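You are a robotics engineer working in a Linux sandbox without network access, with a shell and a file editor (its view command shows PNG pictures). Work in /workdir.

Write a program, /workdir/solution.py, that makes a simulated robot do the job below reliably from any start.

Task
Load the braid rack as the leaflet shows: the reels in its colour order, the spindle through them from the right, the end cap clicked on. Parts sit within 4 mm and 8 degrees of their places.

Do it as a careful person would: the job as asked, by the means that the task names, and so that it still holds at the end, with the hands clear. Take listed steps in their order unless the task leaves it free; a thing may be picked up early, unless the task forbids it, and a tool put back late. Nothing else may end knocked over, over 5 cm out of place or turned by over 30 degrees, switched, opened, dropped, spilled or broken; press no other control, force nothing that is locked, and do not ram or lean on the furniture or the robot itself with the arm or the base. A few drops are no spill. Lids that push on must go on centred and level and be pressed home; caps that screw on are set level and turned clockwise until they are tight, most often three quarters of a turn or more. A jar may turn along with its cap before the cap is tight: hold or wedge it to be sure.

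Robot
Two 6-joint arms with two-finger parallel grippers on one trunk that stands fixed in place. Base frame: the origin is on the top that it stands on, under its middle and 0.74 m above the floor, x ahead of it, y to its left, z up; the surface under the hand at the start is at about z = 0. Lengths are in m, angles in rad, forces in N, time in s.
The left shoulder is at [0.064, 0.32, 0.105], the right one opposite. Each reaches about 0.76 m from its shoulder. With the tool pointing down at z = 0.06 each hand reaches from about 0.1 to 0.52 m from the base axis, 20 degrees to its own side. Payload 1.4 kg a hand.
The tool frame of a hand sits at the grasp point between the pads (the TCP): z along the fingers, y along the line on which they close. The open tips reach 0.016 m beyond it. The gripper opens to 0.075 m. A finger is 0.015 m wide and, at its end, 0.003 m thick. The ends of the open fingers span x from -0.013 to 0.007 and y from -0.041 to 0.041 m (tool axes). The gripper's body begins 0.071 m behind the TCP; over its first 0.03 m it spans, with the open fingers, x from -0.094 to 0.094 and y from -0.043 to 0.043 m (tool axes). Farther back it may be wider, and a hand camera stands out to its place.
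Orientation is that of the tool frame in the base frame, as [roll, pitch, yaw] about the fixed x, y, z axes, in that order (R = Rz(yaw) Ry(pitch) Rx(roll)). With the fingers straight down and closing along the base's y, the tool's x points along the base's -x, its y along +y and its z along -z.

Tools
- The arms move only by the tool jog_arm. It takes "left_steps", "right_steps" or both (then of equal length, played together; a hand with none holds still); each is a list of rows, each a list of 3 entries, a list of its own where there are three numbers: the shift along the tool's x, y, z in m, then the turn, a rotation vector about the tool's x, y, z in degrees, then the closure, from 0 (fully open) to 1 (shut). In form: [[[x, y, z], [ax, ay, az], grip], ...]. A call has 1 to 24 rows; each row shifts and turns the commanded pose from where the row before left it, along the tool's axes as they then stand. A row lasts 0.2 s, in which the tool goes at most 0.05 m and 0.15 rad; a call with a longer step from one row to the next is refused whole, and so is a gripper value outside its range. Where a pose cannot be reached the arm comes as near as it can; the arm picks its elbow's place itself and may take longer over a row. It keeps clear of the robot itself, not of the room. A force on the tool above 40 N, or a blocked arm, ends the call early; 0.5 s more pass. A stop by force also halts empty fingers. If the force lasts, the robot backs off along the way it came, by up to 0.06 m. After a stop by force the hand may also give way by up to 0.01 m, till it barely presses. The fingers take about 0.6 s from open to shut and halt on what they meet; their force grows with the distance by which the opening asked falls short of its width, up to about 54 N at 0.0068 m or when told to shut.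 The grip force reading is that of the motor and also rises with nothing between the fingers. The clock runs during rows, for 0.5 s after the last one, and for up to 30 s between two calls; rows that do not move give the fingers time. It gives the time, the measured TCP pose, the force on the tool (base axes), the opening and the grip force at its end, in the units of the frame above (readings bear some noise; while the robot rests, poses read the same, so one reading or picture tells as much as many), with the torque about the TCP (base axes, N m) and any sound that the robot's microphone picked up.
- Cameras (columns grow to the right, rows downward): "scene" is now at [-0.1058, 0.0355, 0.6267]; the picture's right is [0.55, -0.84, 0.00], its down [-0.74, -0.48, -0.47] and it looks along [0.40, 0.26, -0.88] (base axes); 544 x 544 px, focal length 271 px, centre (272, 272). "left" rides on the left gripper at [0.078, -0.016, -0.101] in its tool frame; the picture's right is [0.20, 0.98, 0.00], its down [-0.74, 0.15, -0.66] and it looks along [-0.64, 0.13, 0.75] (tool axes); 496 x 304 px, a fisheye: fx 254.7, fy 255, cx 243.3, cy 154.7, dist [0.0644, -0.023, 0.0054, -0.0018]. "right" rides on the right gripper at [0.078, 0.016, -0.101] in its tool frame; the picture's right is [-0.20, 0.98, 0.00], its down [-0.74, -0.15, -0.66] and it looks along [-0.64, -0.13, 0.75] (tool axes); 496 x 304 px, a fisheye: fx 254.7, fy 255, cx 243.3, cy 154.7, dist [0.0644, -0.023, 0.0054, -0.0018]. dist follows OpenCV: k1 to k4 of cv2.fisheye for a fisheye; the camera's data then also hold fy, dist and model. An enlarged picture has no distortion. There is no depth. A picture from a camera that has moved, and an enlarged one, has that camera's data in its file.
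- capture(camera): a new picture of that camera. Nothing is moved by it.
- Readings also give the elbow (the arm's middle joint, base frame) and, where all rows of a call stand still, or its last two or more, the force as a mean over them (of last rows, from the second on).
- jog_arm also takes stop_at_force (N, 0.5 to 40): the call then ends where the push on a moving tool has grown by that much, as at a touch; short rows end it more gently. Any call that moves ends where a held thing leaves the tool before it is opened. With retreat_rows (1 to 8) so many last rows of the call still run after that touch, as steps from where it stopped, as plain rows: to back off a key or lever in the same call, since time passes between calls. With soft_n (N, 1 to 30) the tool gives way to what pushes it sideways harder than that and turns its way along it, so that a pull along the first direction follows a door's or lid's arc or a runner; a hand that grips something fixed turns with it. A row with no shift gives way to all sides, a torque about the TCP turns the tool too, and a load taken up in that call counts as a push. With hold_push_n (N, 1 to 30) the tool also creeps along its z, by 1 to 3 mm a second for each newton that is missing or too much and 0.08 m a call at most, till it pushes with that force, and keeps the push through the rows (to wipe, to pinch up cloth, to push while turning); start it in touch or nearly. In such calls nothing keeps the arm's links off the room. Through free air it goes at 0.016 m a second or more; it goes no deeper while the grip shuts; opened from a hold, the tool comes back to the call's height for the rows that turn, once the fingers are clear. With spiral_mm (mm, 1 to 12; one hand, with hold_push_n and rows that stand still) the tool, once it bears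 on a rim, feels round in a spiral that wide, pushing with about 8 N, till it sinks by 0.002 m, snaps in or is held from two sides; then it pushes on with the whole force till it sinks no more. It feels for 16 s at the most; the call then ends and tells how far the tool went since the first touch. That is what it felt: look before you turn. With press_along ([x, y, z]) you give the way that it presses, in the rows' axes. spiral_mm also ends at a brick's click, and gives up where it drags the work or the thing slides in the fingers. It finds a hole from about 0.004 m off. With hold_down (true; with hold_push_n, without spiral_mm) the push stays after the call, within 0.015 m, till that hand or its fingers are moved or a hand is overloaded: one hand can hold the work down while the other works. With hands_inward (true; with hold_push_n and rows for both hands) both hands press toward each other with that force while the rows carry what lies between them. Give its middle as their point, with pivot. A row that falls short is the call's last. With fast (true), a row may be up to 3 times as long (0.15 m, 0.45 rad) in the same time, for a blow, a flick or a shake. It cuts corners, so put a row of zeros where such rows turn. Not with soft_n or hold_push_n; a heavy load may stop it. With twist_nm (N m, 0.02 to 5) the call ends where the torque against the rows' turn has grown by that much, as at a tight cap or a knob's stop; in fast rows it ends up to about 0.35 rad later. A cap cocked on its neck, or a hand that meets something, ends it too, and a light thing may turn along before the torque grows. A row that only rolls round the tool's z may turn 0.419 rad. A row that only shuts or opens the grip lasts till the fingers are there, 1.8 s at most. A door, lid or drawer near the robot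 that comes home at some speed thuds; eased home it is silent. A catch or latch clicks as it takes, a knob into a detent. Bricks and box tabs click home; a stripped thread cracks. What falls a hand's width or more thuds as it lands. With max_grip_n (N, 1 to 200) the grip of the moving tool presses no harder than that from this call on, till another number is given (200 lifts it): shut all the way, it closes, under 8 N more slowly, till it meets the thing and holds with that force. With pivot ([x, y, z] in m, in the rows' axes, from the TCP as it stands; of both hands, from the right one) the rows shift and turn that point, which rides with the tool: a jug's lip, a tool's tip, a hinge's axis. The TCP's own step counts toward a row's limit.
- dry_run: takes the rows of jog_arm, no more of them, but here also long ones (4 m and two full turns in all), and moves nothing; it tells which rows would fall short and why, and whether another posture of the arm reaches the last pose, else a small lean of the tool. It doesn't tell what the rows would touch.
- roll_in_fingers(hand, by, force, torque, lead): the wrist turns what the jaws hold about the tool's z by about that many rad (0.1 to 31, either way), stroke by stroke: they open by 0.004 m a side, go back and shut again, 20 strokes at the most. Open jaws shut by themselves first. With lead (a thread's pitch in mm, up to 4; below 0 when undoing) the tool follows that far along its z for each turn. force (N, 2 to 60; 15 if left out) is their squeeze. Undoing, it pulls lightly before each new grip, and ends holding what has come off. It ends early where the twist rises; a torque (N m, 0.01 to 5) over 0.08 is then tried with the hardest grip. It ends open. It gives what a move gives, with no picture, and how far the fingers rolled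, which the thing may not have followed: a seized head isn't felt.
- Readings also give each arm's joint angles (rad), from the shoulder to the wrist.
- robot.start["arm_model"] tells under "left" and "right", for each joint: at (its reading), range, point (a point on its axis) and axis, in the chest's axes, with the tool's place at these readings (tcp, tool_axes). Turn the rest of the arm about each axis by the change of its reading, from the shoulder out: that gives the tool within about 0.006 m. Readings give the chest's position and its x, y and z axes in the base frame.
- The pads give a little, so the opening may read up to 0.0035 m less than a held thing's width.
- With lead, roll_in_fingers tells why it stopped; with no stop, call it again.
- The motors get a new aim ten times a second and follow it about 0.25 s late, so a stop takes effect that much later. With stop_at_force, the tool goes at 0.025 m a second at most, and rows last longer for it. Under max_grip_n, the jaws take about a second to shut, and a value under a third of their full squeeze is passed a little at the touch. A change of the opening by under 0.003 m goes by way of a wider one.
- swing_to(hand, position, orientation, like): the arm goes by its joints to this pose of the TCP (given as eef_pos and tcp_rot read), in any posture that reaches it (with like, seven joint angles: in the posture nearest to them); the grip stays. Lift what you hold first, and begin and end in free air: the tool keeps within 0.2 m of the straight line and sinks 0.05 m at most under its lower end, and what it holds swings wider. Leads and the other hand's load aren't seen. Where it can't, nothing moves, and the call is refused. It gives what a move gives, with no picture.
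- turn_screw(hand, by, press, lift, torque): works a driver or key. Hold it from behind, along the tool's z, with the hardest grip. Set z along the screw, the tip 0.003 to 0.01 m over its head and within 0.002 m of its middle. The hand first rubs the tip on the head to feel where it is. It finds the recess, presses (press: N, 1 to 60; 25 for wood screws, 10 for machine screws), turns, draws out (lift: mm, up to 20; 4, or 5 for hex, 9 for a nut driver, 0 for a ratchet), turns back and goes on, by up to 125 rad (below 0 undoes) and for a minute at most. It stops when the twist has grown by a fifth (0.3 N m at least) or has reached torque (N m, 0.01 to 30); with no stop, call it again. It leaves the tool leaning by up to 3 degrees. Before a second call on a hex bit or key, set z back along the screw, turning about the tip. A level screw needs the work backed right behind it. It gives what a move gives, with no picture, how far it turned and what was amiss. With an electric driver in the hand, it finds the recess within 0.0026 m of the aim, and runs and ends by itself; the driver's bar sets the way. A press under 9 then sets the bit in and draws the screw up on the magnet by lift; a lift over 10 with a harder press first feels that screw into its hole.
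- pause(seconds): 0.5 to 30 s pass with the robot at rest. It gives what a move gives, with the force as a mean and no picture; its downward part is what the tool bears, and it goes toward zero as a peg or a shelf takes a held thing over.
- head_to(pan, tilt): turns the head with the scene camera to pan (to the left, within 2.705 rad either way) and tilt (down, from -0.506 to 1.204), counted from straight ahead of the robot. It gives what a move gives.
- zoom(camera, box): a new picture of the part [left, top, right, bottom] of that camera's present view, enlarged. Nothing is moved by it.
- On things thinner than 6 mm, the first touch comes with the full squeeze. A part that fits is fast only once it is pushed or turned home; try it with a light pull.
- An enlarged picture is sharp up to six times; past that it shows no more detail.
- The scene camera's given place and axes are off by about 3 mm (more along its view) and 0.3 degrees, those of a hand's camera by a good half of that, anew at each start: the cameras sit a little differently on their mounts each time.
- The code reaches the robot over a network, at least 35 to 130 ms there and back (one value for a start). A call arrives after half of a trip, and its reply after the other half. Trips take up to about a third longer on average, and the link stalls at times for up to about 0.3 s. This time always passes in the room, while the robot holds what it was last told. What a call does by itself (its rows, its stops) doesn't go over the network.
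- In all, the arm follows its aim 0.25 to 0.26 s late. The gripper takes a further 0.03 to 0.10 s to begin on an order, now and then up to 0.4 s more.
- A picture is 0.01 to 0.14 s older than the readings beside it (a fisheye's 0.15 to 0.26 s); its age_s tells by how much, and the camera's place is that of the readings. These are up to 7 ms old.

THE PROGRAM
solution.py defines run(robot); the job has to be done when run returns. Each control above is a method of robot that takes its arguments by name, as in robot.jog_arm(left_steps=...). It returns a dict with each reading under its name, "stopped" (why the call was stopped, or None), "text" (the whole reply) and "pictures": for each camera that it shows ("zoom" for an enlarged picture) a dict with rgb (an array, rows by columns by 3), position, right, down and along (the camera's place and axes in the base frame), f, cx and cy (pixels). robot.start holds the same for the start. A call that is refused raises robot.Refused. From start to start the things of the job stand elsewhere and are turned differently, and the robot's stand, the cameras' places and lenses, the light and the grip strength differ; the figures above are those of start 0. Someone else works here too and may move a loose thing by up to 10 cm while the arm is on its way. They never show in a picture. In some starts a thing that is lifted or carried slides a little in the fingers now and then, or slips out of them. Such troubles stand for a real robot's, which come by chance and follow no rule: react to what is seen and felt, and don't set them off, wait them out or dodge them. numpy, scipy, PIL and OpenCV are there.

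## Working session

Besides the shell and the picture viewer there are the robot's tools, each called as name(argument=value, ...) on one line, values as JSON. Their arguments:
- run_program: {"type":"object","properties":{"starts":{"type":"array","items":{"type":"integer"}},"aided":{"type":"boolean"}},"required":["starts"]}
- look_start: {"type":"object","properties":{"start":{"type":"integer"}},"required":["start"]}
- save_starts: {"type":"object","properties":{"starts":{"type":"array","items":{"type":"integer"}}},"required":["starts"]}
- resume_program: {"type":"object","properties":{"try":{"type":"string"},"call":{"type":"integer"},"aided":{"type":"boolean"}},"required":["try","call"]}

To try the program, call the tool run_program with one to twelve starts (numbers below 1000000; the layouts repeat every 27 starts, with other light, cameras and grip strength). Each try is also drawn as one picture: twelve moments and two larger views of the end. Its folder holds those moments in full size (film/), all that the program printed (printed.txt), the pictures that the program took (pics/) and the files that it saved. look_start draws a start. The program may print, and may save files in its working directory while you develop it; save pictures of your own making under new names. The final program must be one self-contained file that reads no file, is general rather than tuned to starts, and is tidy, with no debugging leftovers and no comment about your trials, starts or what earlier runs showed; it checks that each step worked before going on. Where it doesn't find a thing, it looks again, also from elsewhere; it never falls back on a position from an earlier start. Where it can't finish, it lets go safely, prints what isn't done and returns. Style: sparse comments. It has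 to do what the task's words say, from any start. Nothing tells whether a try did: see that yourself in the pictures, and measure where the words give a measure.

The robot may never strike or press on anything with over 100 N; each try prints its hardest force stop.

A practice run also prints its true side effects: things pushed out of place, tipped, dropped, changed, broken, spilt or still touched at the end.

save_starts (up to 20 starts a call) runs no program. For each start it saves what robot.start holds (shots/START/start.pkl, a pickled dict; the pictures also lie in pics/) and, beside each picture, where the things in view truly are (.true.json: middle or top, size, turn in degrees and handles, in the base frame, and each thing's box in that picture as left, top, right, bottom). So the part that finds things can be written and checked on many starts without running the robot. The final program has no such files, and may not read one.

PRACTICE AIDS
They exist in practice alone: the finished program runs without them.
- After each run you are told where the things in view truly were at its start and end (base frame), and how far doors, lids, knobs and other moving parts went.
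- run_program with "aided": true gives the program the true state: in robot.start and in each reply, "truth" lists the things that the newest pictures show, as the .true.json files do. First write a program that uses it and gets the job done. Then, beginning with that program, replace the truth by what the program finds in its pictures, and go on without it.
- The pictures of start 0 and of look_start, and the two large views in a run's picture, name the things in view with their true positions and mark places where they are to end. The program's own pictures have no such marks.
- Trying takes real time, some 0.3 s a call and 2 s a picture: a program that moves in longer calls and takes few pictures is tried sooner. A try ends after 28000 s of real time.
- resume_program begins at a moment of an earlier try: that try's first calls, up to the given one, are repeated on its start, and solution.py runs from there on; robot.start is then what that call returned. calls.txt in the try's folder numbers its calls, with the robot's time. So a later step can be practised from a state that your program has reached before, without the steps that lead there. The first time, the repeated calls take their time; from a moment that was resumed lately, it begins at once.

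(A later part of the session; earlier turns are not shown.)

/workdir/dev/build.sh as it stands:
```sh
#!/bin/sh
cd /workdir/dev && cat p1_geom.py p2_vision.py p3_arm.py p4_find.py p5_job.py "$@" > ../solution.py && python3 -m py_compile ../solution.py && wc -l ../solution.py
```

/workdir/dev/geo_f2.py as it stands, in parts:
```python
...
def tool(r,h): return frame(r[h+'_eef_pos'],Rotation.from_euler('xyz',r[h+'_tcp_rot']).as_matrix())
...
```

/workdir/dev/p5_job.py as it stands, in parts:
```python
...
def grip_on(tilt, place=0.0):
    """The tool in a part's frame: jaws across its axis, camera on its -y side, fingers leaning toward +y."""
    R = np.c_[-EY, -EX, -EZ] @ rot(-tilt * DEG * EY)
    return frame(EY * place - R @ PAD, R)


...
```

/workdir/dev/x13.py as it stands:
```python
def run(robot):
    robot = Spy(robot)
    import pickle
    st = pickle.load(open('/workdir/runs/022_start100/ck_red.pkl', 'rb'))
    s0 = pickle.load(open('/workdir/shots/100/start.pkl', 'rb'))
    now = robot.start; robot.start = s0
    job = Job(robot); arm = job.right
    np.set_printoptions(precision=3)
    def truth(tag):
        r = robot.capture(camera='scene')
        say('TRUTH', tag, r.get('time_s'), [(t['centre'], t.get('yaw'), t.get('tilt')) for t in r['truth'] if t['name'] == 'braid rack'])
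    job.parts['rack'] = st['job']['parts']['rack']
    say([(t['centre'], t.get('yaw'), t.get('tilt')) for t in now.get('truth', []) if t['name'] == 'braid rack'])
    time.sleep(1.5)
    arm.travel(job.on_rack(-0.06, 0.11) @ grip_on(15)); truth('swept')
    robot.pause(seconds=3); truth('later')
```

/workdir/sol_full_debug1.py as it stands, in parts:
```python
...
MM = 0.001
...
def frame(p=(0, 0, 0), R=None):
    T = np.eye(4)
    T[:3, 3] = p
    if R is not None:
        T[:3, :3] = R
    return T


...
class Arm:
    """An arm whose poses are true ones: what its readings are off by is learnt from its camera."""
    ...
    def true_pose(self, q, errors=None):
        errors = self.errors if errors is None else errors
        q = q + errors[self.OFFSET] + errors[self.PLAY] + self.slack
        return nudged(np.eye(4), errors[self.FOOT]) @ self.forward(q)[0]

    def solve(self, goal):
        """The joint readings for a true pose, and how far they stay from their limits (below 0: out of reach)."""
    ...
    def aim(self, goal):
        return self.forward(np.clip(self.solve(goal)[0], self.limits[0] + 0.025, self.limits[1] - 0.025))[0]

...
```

View /workdir/m.png

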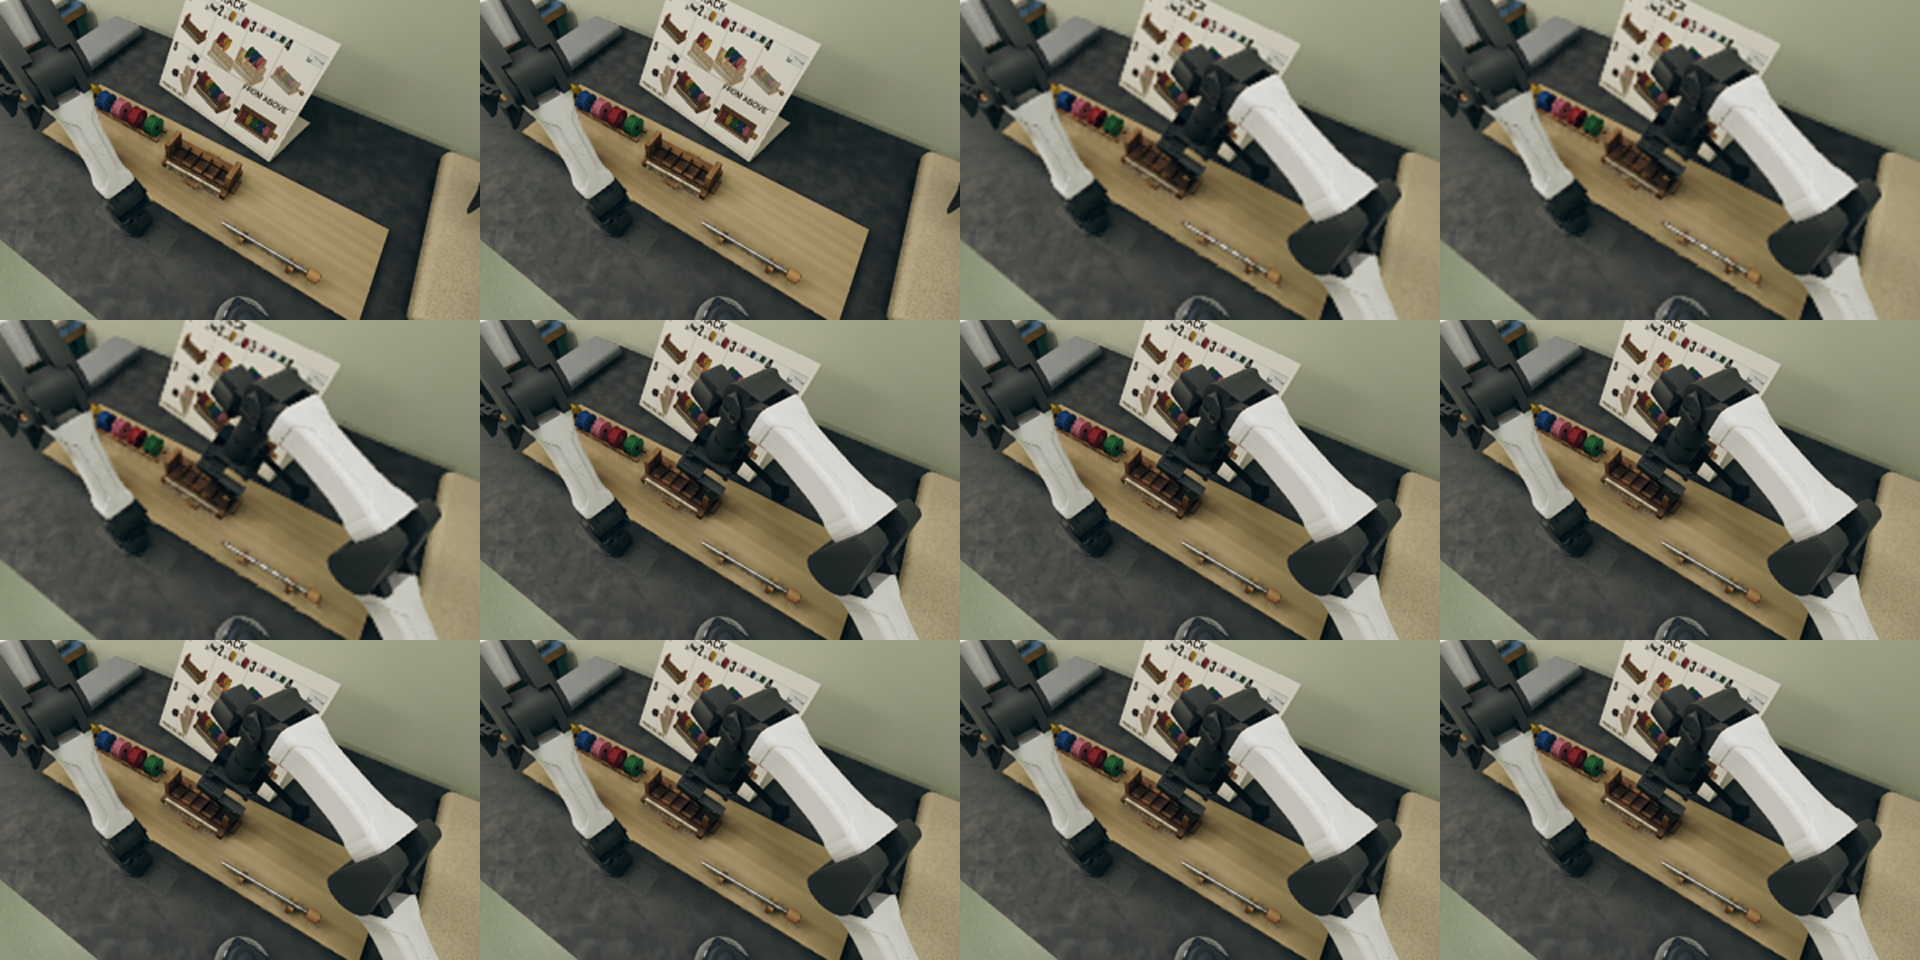

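```bash
cd /workdir; sed -i 's/arm.travel(job.on_rack(-0.06, 0.11) @ grip_on(15)); truth(.swept.)/arm.travel(job.rack @ frame((0.05, -0.1, 0.14)) @ grip_on(22)); truth("short"); arm.travel(job.on_rack(-0.06, 0.13) @ grip_on(22)); truth("over")/' dev/x13.py; dev/build.sh p9_debug.py x13.py; python3 - <<'P'
import pickle
exec(open('/workdir/dev/util.py').read())
exec(open('/workdir/dev/p4_find.py').read());exec(open('/workdir/dev/p5_job.py').read())
class R: start=pickle.load(open('/workdir/shots/100/start.pkl','rb'))
a=Arm(R,'right')
goal=frame((.2588,.2478,.0133))@frame((0,-.06,.11))@grip_on(15)
q,z=a.solve(goal)[0],a.tool[2,3]
n=int(np.abs(q-a.q).max()/.12)+1
for s in np.arange(1,n+1)/n:
    T=a.true_pose(a.q+s*(q-a.q));T[2,3]=z+s*(goal[2,3]-z)
    print(a.aim(T)[:3,3]/MM,a.solve(T)[0])
P
```

```text
1209 ../solution.py
[ 414.81 -254.86  130.85] [ 0.12  0.5   1.18  1.44  1.55 -0.03]
[ 424.85 -209.39  130.9 ] [ 0.24  0.56  1.08  1.45  1.55 -0.07]
[ 428.15 -161.27  130.96] [ 0.36  0.62  0.98  1.47  1.54 -0.11]
[ 424.18 -111.6   131.01] [ 0.48  0.68  0.88  1.49  1.53 -0.14]
[412.86 -61.43 131.05] [ 0.59  0.74  0.76  1.51  1.52 -0.18]
[399.56  -7.16 131.01] [ 0.71  0.81  0.64  1.54  1.51 -0.22]
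[380.19  49.29 131.87] [ 0.83  0.9   0.48  1.59  1.5  -0.26]
[368.31 127.58 139.15] [ 0.95  1.1   0.07  1.77  1.49 -0.3 ]
[316.99 162.33  75.94] [ 1.06  1.23 -0.18  1.87  1.48 -0.34]
[250.98 164.78 129.09] [ 1.18  1.    0.3   1.6   1.47 -0.38]
```

resume_program(try="022_start100", call=3, aided=true)

```text
start 100: the program ran to its end; ended at 16 s after 6 calls; force stops 0; side effects: none; picture: runs/028_start100/film.png
truly, at the start (base frame, m): braid reel middle [0.289, 0.475, 0.041], turned 145.0 degrees; braid reel middle [0.289, 0.64, 0.041], turned 145.0 degrees; braid reel middle [0.289, 0.42, 0.041], turned 145.0 degrees; braid reel middle [0.289, 0.585, 0.041], turned 145.0 degrees; braid reel middle [0.289, 0.53, 0.041], turned 145.0 degrees; steel spindle middle [0.154, 0.025, 0.037], turned -83.0 degrees; end cap middle [0.154, 0.45, 0.033], turned 90.0 degrees; fabric bolt middle [0.414, -0.31, 0.02], turned -89.0 degrees; fabric bolt middle [0.414, 0.81, 0.02], turned -91.0 degrees; braid board middle [0.239, 0.25, 0.02], turned -90.0 degrees; braid rack middle [0.259, 0.25, 0.046], turned -90.0 degrees
truly, at the end (base frame, m): braid reel middle [0.289, 0.475, 0.041], turned 145.0 degrees; braid reel middle [0.289, 0.64, 0.041], turned 145.0 degrees; braid reel middle [0.289, 0.42, 0.041], turned 145.0 degrees; braid reel middle [0.289, 0.585, 0.041], turned 145.0 degrees; braid reel middle [0.289, 0.53, 0.041], turned 145.0 degrees; steel spindle middle [0.154, 0.025, 0.037], turned -83.0 degrees; end cap middle [0.154, 0.45, 0.033], turned 90.0 degrees; braid rack middle [0.259, 0.25, 0.046], turned -90.0 degrees; braid board middle [0.239, 0.25, 0.02], turned -90.0 degrees; braid leaflet middle [0.513, 0.309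, 0.133], turned -101.0 degrees; fabric bolt middle [0.414, 0.81, 0.02], turned -91.0 degrees
```

```bash
cd /workdir; sed 's/\[ */[/g; s/  */ /g; s/ gap.*//; s/<run.* tcp/ tcp/' $(ls -d runs/*_start100 | tail -1)/log.txt | cut -c1-200
```

```text
[([0.259, 0.25, 0.046], -90.0, 0)]
1 t11.1 r travel<_run_code tcp[299.379 124.57 157.745] lag[-2.589 -2.459 -2.604][-0.456 0.381 0.604] F[-0.8 -1.3 -2. ]
TRUTH short None [([0.259, 0.25, 0.046], -90.0, 0)]
3 t12.6 r travel<_run_code tcp[254.029 176.473 153.323] lag[1.184 0.802 -1.937][-0.012 0.106 -0.642] F[0.3 0.2 -0.4]
TRUTH over None [([0.259, 0.25, 0.046], -90.0, 0)]
TRUTH later None [([0.259, 0.25, 0.046], -90.0, 0)]
```

```bash
cd /workdir
cp -r dev dev_bak2; python3 - <<'P'
import re,glob,numpy as np
rows=[]
for f in glob.glob('/workdir/runs/02[12]_*/log.txt'):
    for l in open(f):
        m=re.match(r'(\d+) t[\d.]+ ([lr]) (\S+) tcp\[(.*?)\] lag\[(.*?)\]\[(.*?)\] F\[(.*?)\]',l)
        if m: rows.append((f.split('/')[3],m[2],m[3],*[np.array(m[k].split(),float) for k in (4,5,7)]))
ok=[r for r in rows if r[0][9:] not in ('101','102','107','4')]
np.set_printoptions(precision=1,suppress=True)
for tag in ('move<pick<load','move<bring<load','travel','slide<thread','slide<approach<thread','slide<fit_cap','slide<approach<fit'):
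    R=[r for r in ok if r[2].startswith(tag)]
    F=np.array([r[5] for r in R]);L=np.array([r[4] for r in R])
    print(tag,len(R),'F',[np.percentile(F[:,k],[0,2,50,98,100]) for k in (1,2)],'lag y',np.percentile(L[:,1],[0,2,50,98,100]))
P
```

```text
move<pick<load 159 F [array([-2.6, -1.4, -0.1,  1. ,  1.7]), array([-2.6, -1.8,  0.3,  1.5,  2.1])] lag y [-4.3 -2.7  0.2  3.1  4.9]
move<bring<load 200 F [array([-2.5, -1.7, -0.2,  1.2,  1.6]), array([-2.1, -1.1,  0.4,  8.3, 10.8])] lag y [-2.3 -2.   0.2  2.3  3.3]
travel 255 F [array([-3. , -2.8, -0.3,  2.2,  2.9]), array([-2.6, -1.9,  0. ,  1.6,  5.5])] lag y [-5.5 -3.5  0.4  4.8  5.4]
slide<thread 273 F [array([-8.5, -5.1, -2.1,  1.6,  4.4]), array([-2.9, -2.5, -0.9,  3. , 10.2])] lag y [-5.2 -2.1  1.8  6.2 14.5]
slide<approach<thread 20 F [array([-2.3, -2.3, -1.4,  0. ,  0.1]), array([-1.7, -1.7, -0.9, -0.1, -0.1])] lag y [-1.  -0.5  3.   4.6  4.6]
slide<fit_cap 99 F [array([-8.9, -7.2,  1. ,  5.1,  9. ]), array([-9.7, -8.2, -0.2,  6.2, 10.3])] lag y [-9.9 -6.9 -1.5  9.  11.7]
slide<approach<fit 26 F [array([-0.3,  0.1,  1.1,  1.9,  2. ]), array([-1. , -0.8,  0.2,  0.9,  1. ])] lag y [-2.6 -2.5 -1.1  0.3  0.4]
```

```bash
cd /workdir; wc -l dev/*.py; cat dev/p1_geom.py
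```

```text
    58 dev/base0.py
    85 dev/base1.py
    15 dev/cal1.py
    23 dev/cal2.py
    21 dev/cal3.py
    26 dev/cal4.py
    19 dev/e1.py
    23 dev/e2.py
    29 dev/e3.py
    19 dev/e4.py
    58 dev/e5.py
    24 dev/fr1.py
    12 dev/geo_cb.py
    12 dev/geo_f.py
    42 dev/geo_f2.py
    39 dev/geo_parts.py
    40 dev/geo_rack.py
    17 dev/geo_s.py
   262 dev/p1_geom.py
   157 dev/p2_vision.py
   220 dev/p3_arm.py
    91 dev/p4_find.py
   380 dev/p5_job.py
    83 dev/p9_debug.py
    14 dev/pts.py
    11 dev/t_k.py
    16 dev/t_reach.py
    10 dev/t_reach2.py
    17 dev/t_sc.py
    21 dev/t_v.py
    50 dev/util.py
    17 dev/x1.py
    10 dev/x10.py
    15 dev/x11.py
    32 dev/x12.py
    16 dev/x13.py
    38 dev/x2.py
    25 dev/x3.py
    16 dev/x4.py
    27 dev/x5.py
    24 dev/x6.py
    26 dev/x7.py
    23 dev/x8.py
    22 dev/x9.py
  2185 total
"""Loads the braid rack: reels in the leaflet's order, spindle from the right, end cap from the left."""
import itertools
import re

import cv2
import numpy as np
from scipy import ndimage
from scipy.linalg import block_diag
from scipy.spatial import ConvexHull
from scipy.spatial.transform import Rotation

MM = 0.001
DEG = np.pi / 180
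EX, EY, EZ = np.eye(3)


# ---------------------------------------------------------------- frames

def unit(v):
    return v / (np.linalg.norm(v, axis=-1, keepdims=True) + 1e-12)


def rot(v):
    return cv2.Rodrigues(np.asarray(v, float))[0]


def rotvec(R):
    return Rotation.from_matrix(R).as_rotvec()


def frame(p=(0, 0, 0), R=None):
    T = np.eye(4)
    T[:3, 3] = p
    if R is not None:
        T[:3, :3] = R
    return T


def inv(T):
    return frame(-T[:3, :3].T @ T[:3, 3], T[:3, :3].T)


def apply(T, P):
    return np.asarray(P) @ T[:3, :3].T + T[:3, 3]


def shifted(T, d):
    return frame(T[:3, 3] + d, T[:3, :3])


def nudged(T, x):
    """T moved by a shift and a rotation vector given in its own axes."""
    return T @ frame(x[:3], rot(x[3:]))


def offset(A, B):
    D = inv(A) @ B
    return np.r_[D[:3, 3], rotvec(D[:3, :3])]


def axis_frame(p, axis, up=EZ):
    """Frame with y along the axis and z as near to up as can be."""
    y = unit(np.asarray(axis, float))
    x = np.cross(y, up)
    x = unit(x if np.linalg.norm(x) > 0.05 else np.cross(y, EY))
    return frame(p, np.c_[x, y, np.cross(x, y)])


def levelled(T):
    return axis_frame(T[:3, 3], T[:3, 1] * (1, 1, 0))


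def raised(T, height):
    return shifted(T, EZ * height)


def along(T, distance):
    return shifted(T, T[:3, 1] * distance)


def spread(shift_mm, turn_deg):
    """Covariance of a pose, in its own axes."""
    return np.diag(np.square(np.r_[np.ones(3) * shift_mm * MM, np.ones(3) * turn_deg * DEG]))


# ---------------------------------------------------------------- shapes

class Shape:
    """Edges to look for and convex solids that hide them; lengths are given in mm."""

    def __init__(self):
        self.creases = np.zeros((0, 13))
        self.barrels = []
        self.solids = []

    def solid(self, corners):
        planes = ConvexHull(np.asarray(corners, float) * MM).equations
        self.solids.append(np.unique(planes.round(6), axis=0))

    def crease(self, P, tangent, n1, n2, radius=0.0):
        parts = [np.broadcast_to(a, P.shape) for a in (P * MM, tangent, n1, n2)]
        self.creases = np.r_[self.creases, np.c_[(*parts, np.full(len(P), radius * MM))]]

    def line(self, a, b, n1, n2, radius=0.0, count=None):
        a, b = np.array(a, float), np.array(b, float)
        n = count or max(1, round(np.linalg.norm(b - a) / 4))
        s = (np.arange(n)[:, None] + 0.5) / n
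        self.crease(a + s * (b - a), unit(b - a), unit(np.array(n1, float)), unit(np.array(n2, float)), radius)

    def box(self, xs, ys, zs, radius=0.0, upright=True):
        """A box that stands on something: its top and upright edges."""
        self.solid(list(itertools.product(xs, ys, zs)))
        x0, x1, y0, y1 = min(xs) + radius, max(xs) - radius, min(ys) + radius, max(ys) - radius
        top = zs[1] - radius
        for x, n in ((x0, -EX), (x1, EX)):
            self.line((x, y0, top), (x, y1, top), n, EZ, radius)
        for y, n in ((y0, -EY), (y1, EY)):
            self.line((x0, y, top), (x1, y, top), n, EZ, radius)
            for x, m in ((x0, -EX), (x1, EX)) if upright else ():
                self.line((x, y, zs[0] + 2), (x, y, top), n, m, radius)

    def ring(self, y, r, n1, n2, count=32, centre=(0, 0, 0)):
        """A circle about y; n1 and n2 are the (radial, axial) normals of the faces that meet in it."""
        a = (np.arange(count) + 0.5) * 2 * np.pi / count
        out = np.c_[np.cos(a), 0 * a, np.sin(a)]
        self.crease(out * r + EY * y + centre, np.cross(out, EY),
                    unit(out * n1[0] + EY * n1[1]), unit(out * n2[0] + EY * n2[1]))

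    def barrel(self, ys, rs, count=0):
        """A cylinder or cone about y, with so many points on each of its two outlines."""
        a = np.arange(16) * np.pi / 8
        self.solid([(r * np.cos(t), y, r * np.sin(t)) for y, r in zip(ys, rs) for t in a])
        if count:
            s = (np.arange(count) + 0.5) / count
            self.barrels.append((np.interp(s, (0, 1), ys) * MM, np.interp(s, (0, 1), rs) * MM,
                                 (rs[1] - rs[0]) / (ys[1] - ys[0])))

    def edges(self, eye):
        """Points and tangents of the edges that face an eye, and which of them face it at all."""
        P, tangent, n1, n2, radius = np.split(self.creases, (3, 6, 9, 12), axis=1)
        sight = unit(eye - P)
        f1, f2 = (n1 * sight).sum(1), (n2 * sight).sum(1)
        side = unit(np.cross(tangent, sight))
        side *= np.sign((side * (n1 + n2)).sum(1))[:, None]
        P = P + radius * np.where((f1 * f2 < 0)[:, None], side, unit(n1 + n2))
        points, tangents, facing = [P], [tangent], [np.maximum(f1, f2) > 0.03]
        far = np.hypot(eye[0], eye[2]) + 1e-9
        for y, r, slope in self.barrels:
            c = (r + slope * (eye[1] - y)) / far
            for sign in (-1, 1):
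                a = np.arctan2(eye[2], eye[0]) + sign * np.arccos(np.clip(c, -1, 1))
                out = np.c_[np.cos(a), 0 * a, np.sin(a)]
                points.append(out * r[:, None] + EY * y[:, None])
                tangents.append(unit(EY + slope * out))
                facing.append(np.abs(c) < 0.98)
        return np.vstack(points), np.vstack(tangents), np.hstack(facing)

    def hides(self, eye, P, margin=-0.3 * MM):
        """Which points lie behind the solids, these being grown by the margin."""
        hidden = np.zeros(len(P), bool)
        for planes in self.solids:
            a = planes[:, :3] @ eye + planes[:, 3] - margin
            b = (P - eye) @ planes[:, :3].T
            t = -a / np.where(np.abs(b) < 1e-12, 1e-12, b)
            enter = np.where(b < 0, t, 0).max(1).clip(0)
            leave = np.where(b >= 0, t, 1).min(1).clip(None, 1)
            hidden |= enter < leave
        return hidden

    def distance(self, P):
        return min((P @ planes[:, :3].T + planes[:, 3]).max(1).min() for planes in self.solids)

    def corners(self):
        """The corners of a box round the shape."""
        P = self.creases[:, :3]
        return np.array(list(itertools.product(*zip(P.min(0), P.max(0)))))


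# Parts have their axis along y; the rack's origin is under its middle, the others' at their middles.
RACK_HALF, RACK_INSIDE, POCKET_PITCH = 90 * MM, 76 * MM, 31 * MM
HOLE_HEIGHT, SEAT_HEIGHT = 46.6 * MM, 45.2 * MM
REEL_RADIUS, REEL_HALF = 26.5 * MM, 13 * MM
SPINDLE_HALF, KNOB_LENGTH, CAP_HALF = 109 * MM, 24 * MM, 12 * MM
SPINDLE_HOME, CAP_HOME = SPINDLE_HALF - KNOB_LENGTH - RACK_HALF, 103 * MM


def rack_shape():
    s = Shape()
    s.box((-45.3, 45.3), (-90, 90), (0, 15), 0.8)
    s.box((-42.6, -37.5), (-76, 76), (15, 24), 0.5, upright=False)
    for k in (-1, 1):
        s.box((-26, 26), (k * 76, k * 90), (15, 68), 0.8)
        for y, n in ((90, k), (76, -k)):
            s.ring(k * y, 4.5, (0, n), (0, n), 16, (0, 0, HOLE_HEIGHT / MM))
        s.box((k * 16, k * 24), (-76, 76), (15, 24), upright=False)
        s.box((k * 45.8, k * 56.1), (-20, 20), (0, 6.7), 0.8, upright=False)
        s.box((-20, 20), (k * 90.6, k * 101.1), (0, 6.7), 0.8, upright=False)
    for y in np.arange(-1.5, 2) * POCKET_PITCH / MM:
        s.solid([(x, y + d, z) for x in (-24, 24) for d, z in ((-1.5, 15), (1.5, 15), (-1.5, 31), (1.5, 31), (0, 35))])
        s.line((-24, y, 35.1), (24, y, 35.1), (0, 1, 1), (0, -1, 1))
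    return s


def reel_shape():
    s = Shape()
    for k in (-1, 1):
        s.ring(k * 12.9, 26.5, (1, 0), (0, k), 48)
        s.ring(k * 11.45, 26.5, (1, 0), (0, -k), 48)
        s.ring(k * 12.9, 7, (0, k), (0, k), 16)
        s.barrel((k * 11.45, k * 12.9), (26.5, 26.5))
    s.barrel((-11.45, 11.45), (24.9, 24.9), 6)
    return s


def cap_shape():
    s = Shape()
    s.barrel((-12, -11), (11, 12))
    s.barrel((-11, 9), (12, 12), 10)
    s.barrel((9, 12), (12, 9), 2)
    s.ring(-12, 5.2, (0, -1), (0, -1), 12)
    s.ring(-12, 11, (0, -1), (1, -1))
    s.ring(-11, 12, (1, 0), (1, -1))
    s.ring(9, 12, (1, 0), (1, 1))
    s.ring(12, 9, (0, 1), (1, 1))
    return s


def spindle_shape():
    s = Shape()
    s.barrel((-109, -106), (8, 12), 2)
    s.barrel((-106, -86.7), (12, 12), 8)
    s.barrel((-86.7, -85.2), (12, 10.6))
    s.barrel((-85.2, 106.5), (3.95, 3.95), 40)
    s.barrel((106.5, 109), (3.95, 2.4), 2)
    s.ring(-109, 8, (0, -1), (3, -4), 12)
    s.ring(-106, 12, (1, 0), (3, -4), 36)
    s.ring(-86.7, 12, (1, 0), (1, 1), 36)
    s.ring(106.5, 3.95, (1, 0), (5, 3), 28)
    s.ring(109, 2.4, (0, 1), (5, 3), 8)
    return s


def hand_shape(gap):
    """The fingers and the gripper's body, in the tool frame."""
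    s = Shape()
    for k in (-1, 1):
        def at(x, thick, z):
            return x, k * (gap / MM / 2 + thick), z
        out = k * EY
        s.line(at(-8, 0, 14), at(-42.5, 1.3, -28), -out, (-1, 0, 1), count=14)
        s.line(at(-4.4, 0, 16), at(5.2, 0, 16), -out, EZ, count=3)
        s.line(at(6.7, 0.5, 16), at(6.7, 2.5, 16), EZ, EX, count=2)
        s.line(at(6.7, 3.1, 14), at(7, 7.5, -11.3), out, EX, count=10)
        s.line(at(7, 7.5, -11.3), at(7.3, 23.4, -50), out, EX, count=12)
        knee = [at(6.7, 1, -11.3), at(6.7, 7.2, -11.3), at(-28, 1.2, -11.3), at(-28, 3, -11.3)]
        s.solid(knee + [at(x, t, 15.7) for x in (-5.9, 6.4) for t in (0.3, 2.5)])
        s.solid(knee + [at(x, t, -64) for x in (-70, 7) for t in (2, 24)] + [at(7, 23, -50)])
    s.solid(list(itertools.product((-94, 12), (-48, 48), (-140, -63))))
    return s


RACK, REEL, CAP, SPINDLE = rack_shape(), reel_shape(), cap_shape(), spindle_shape()
```

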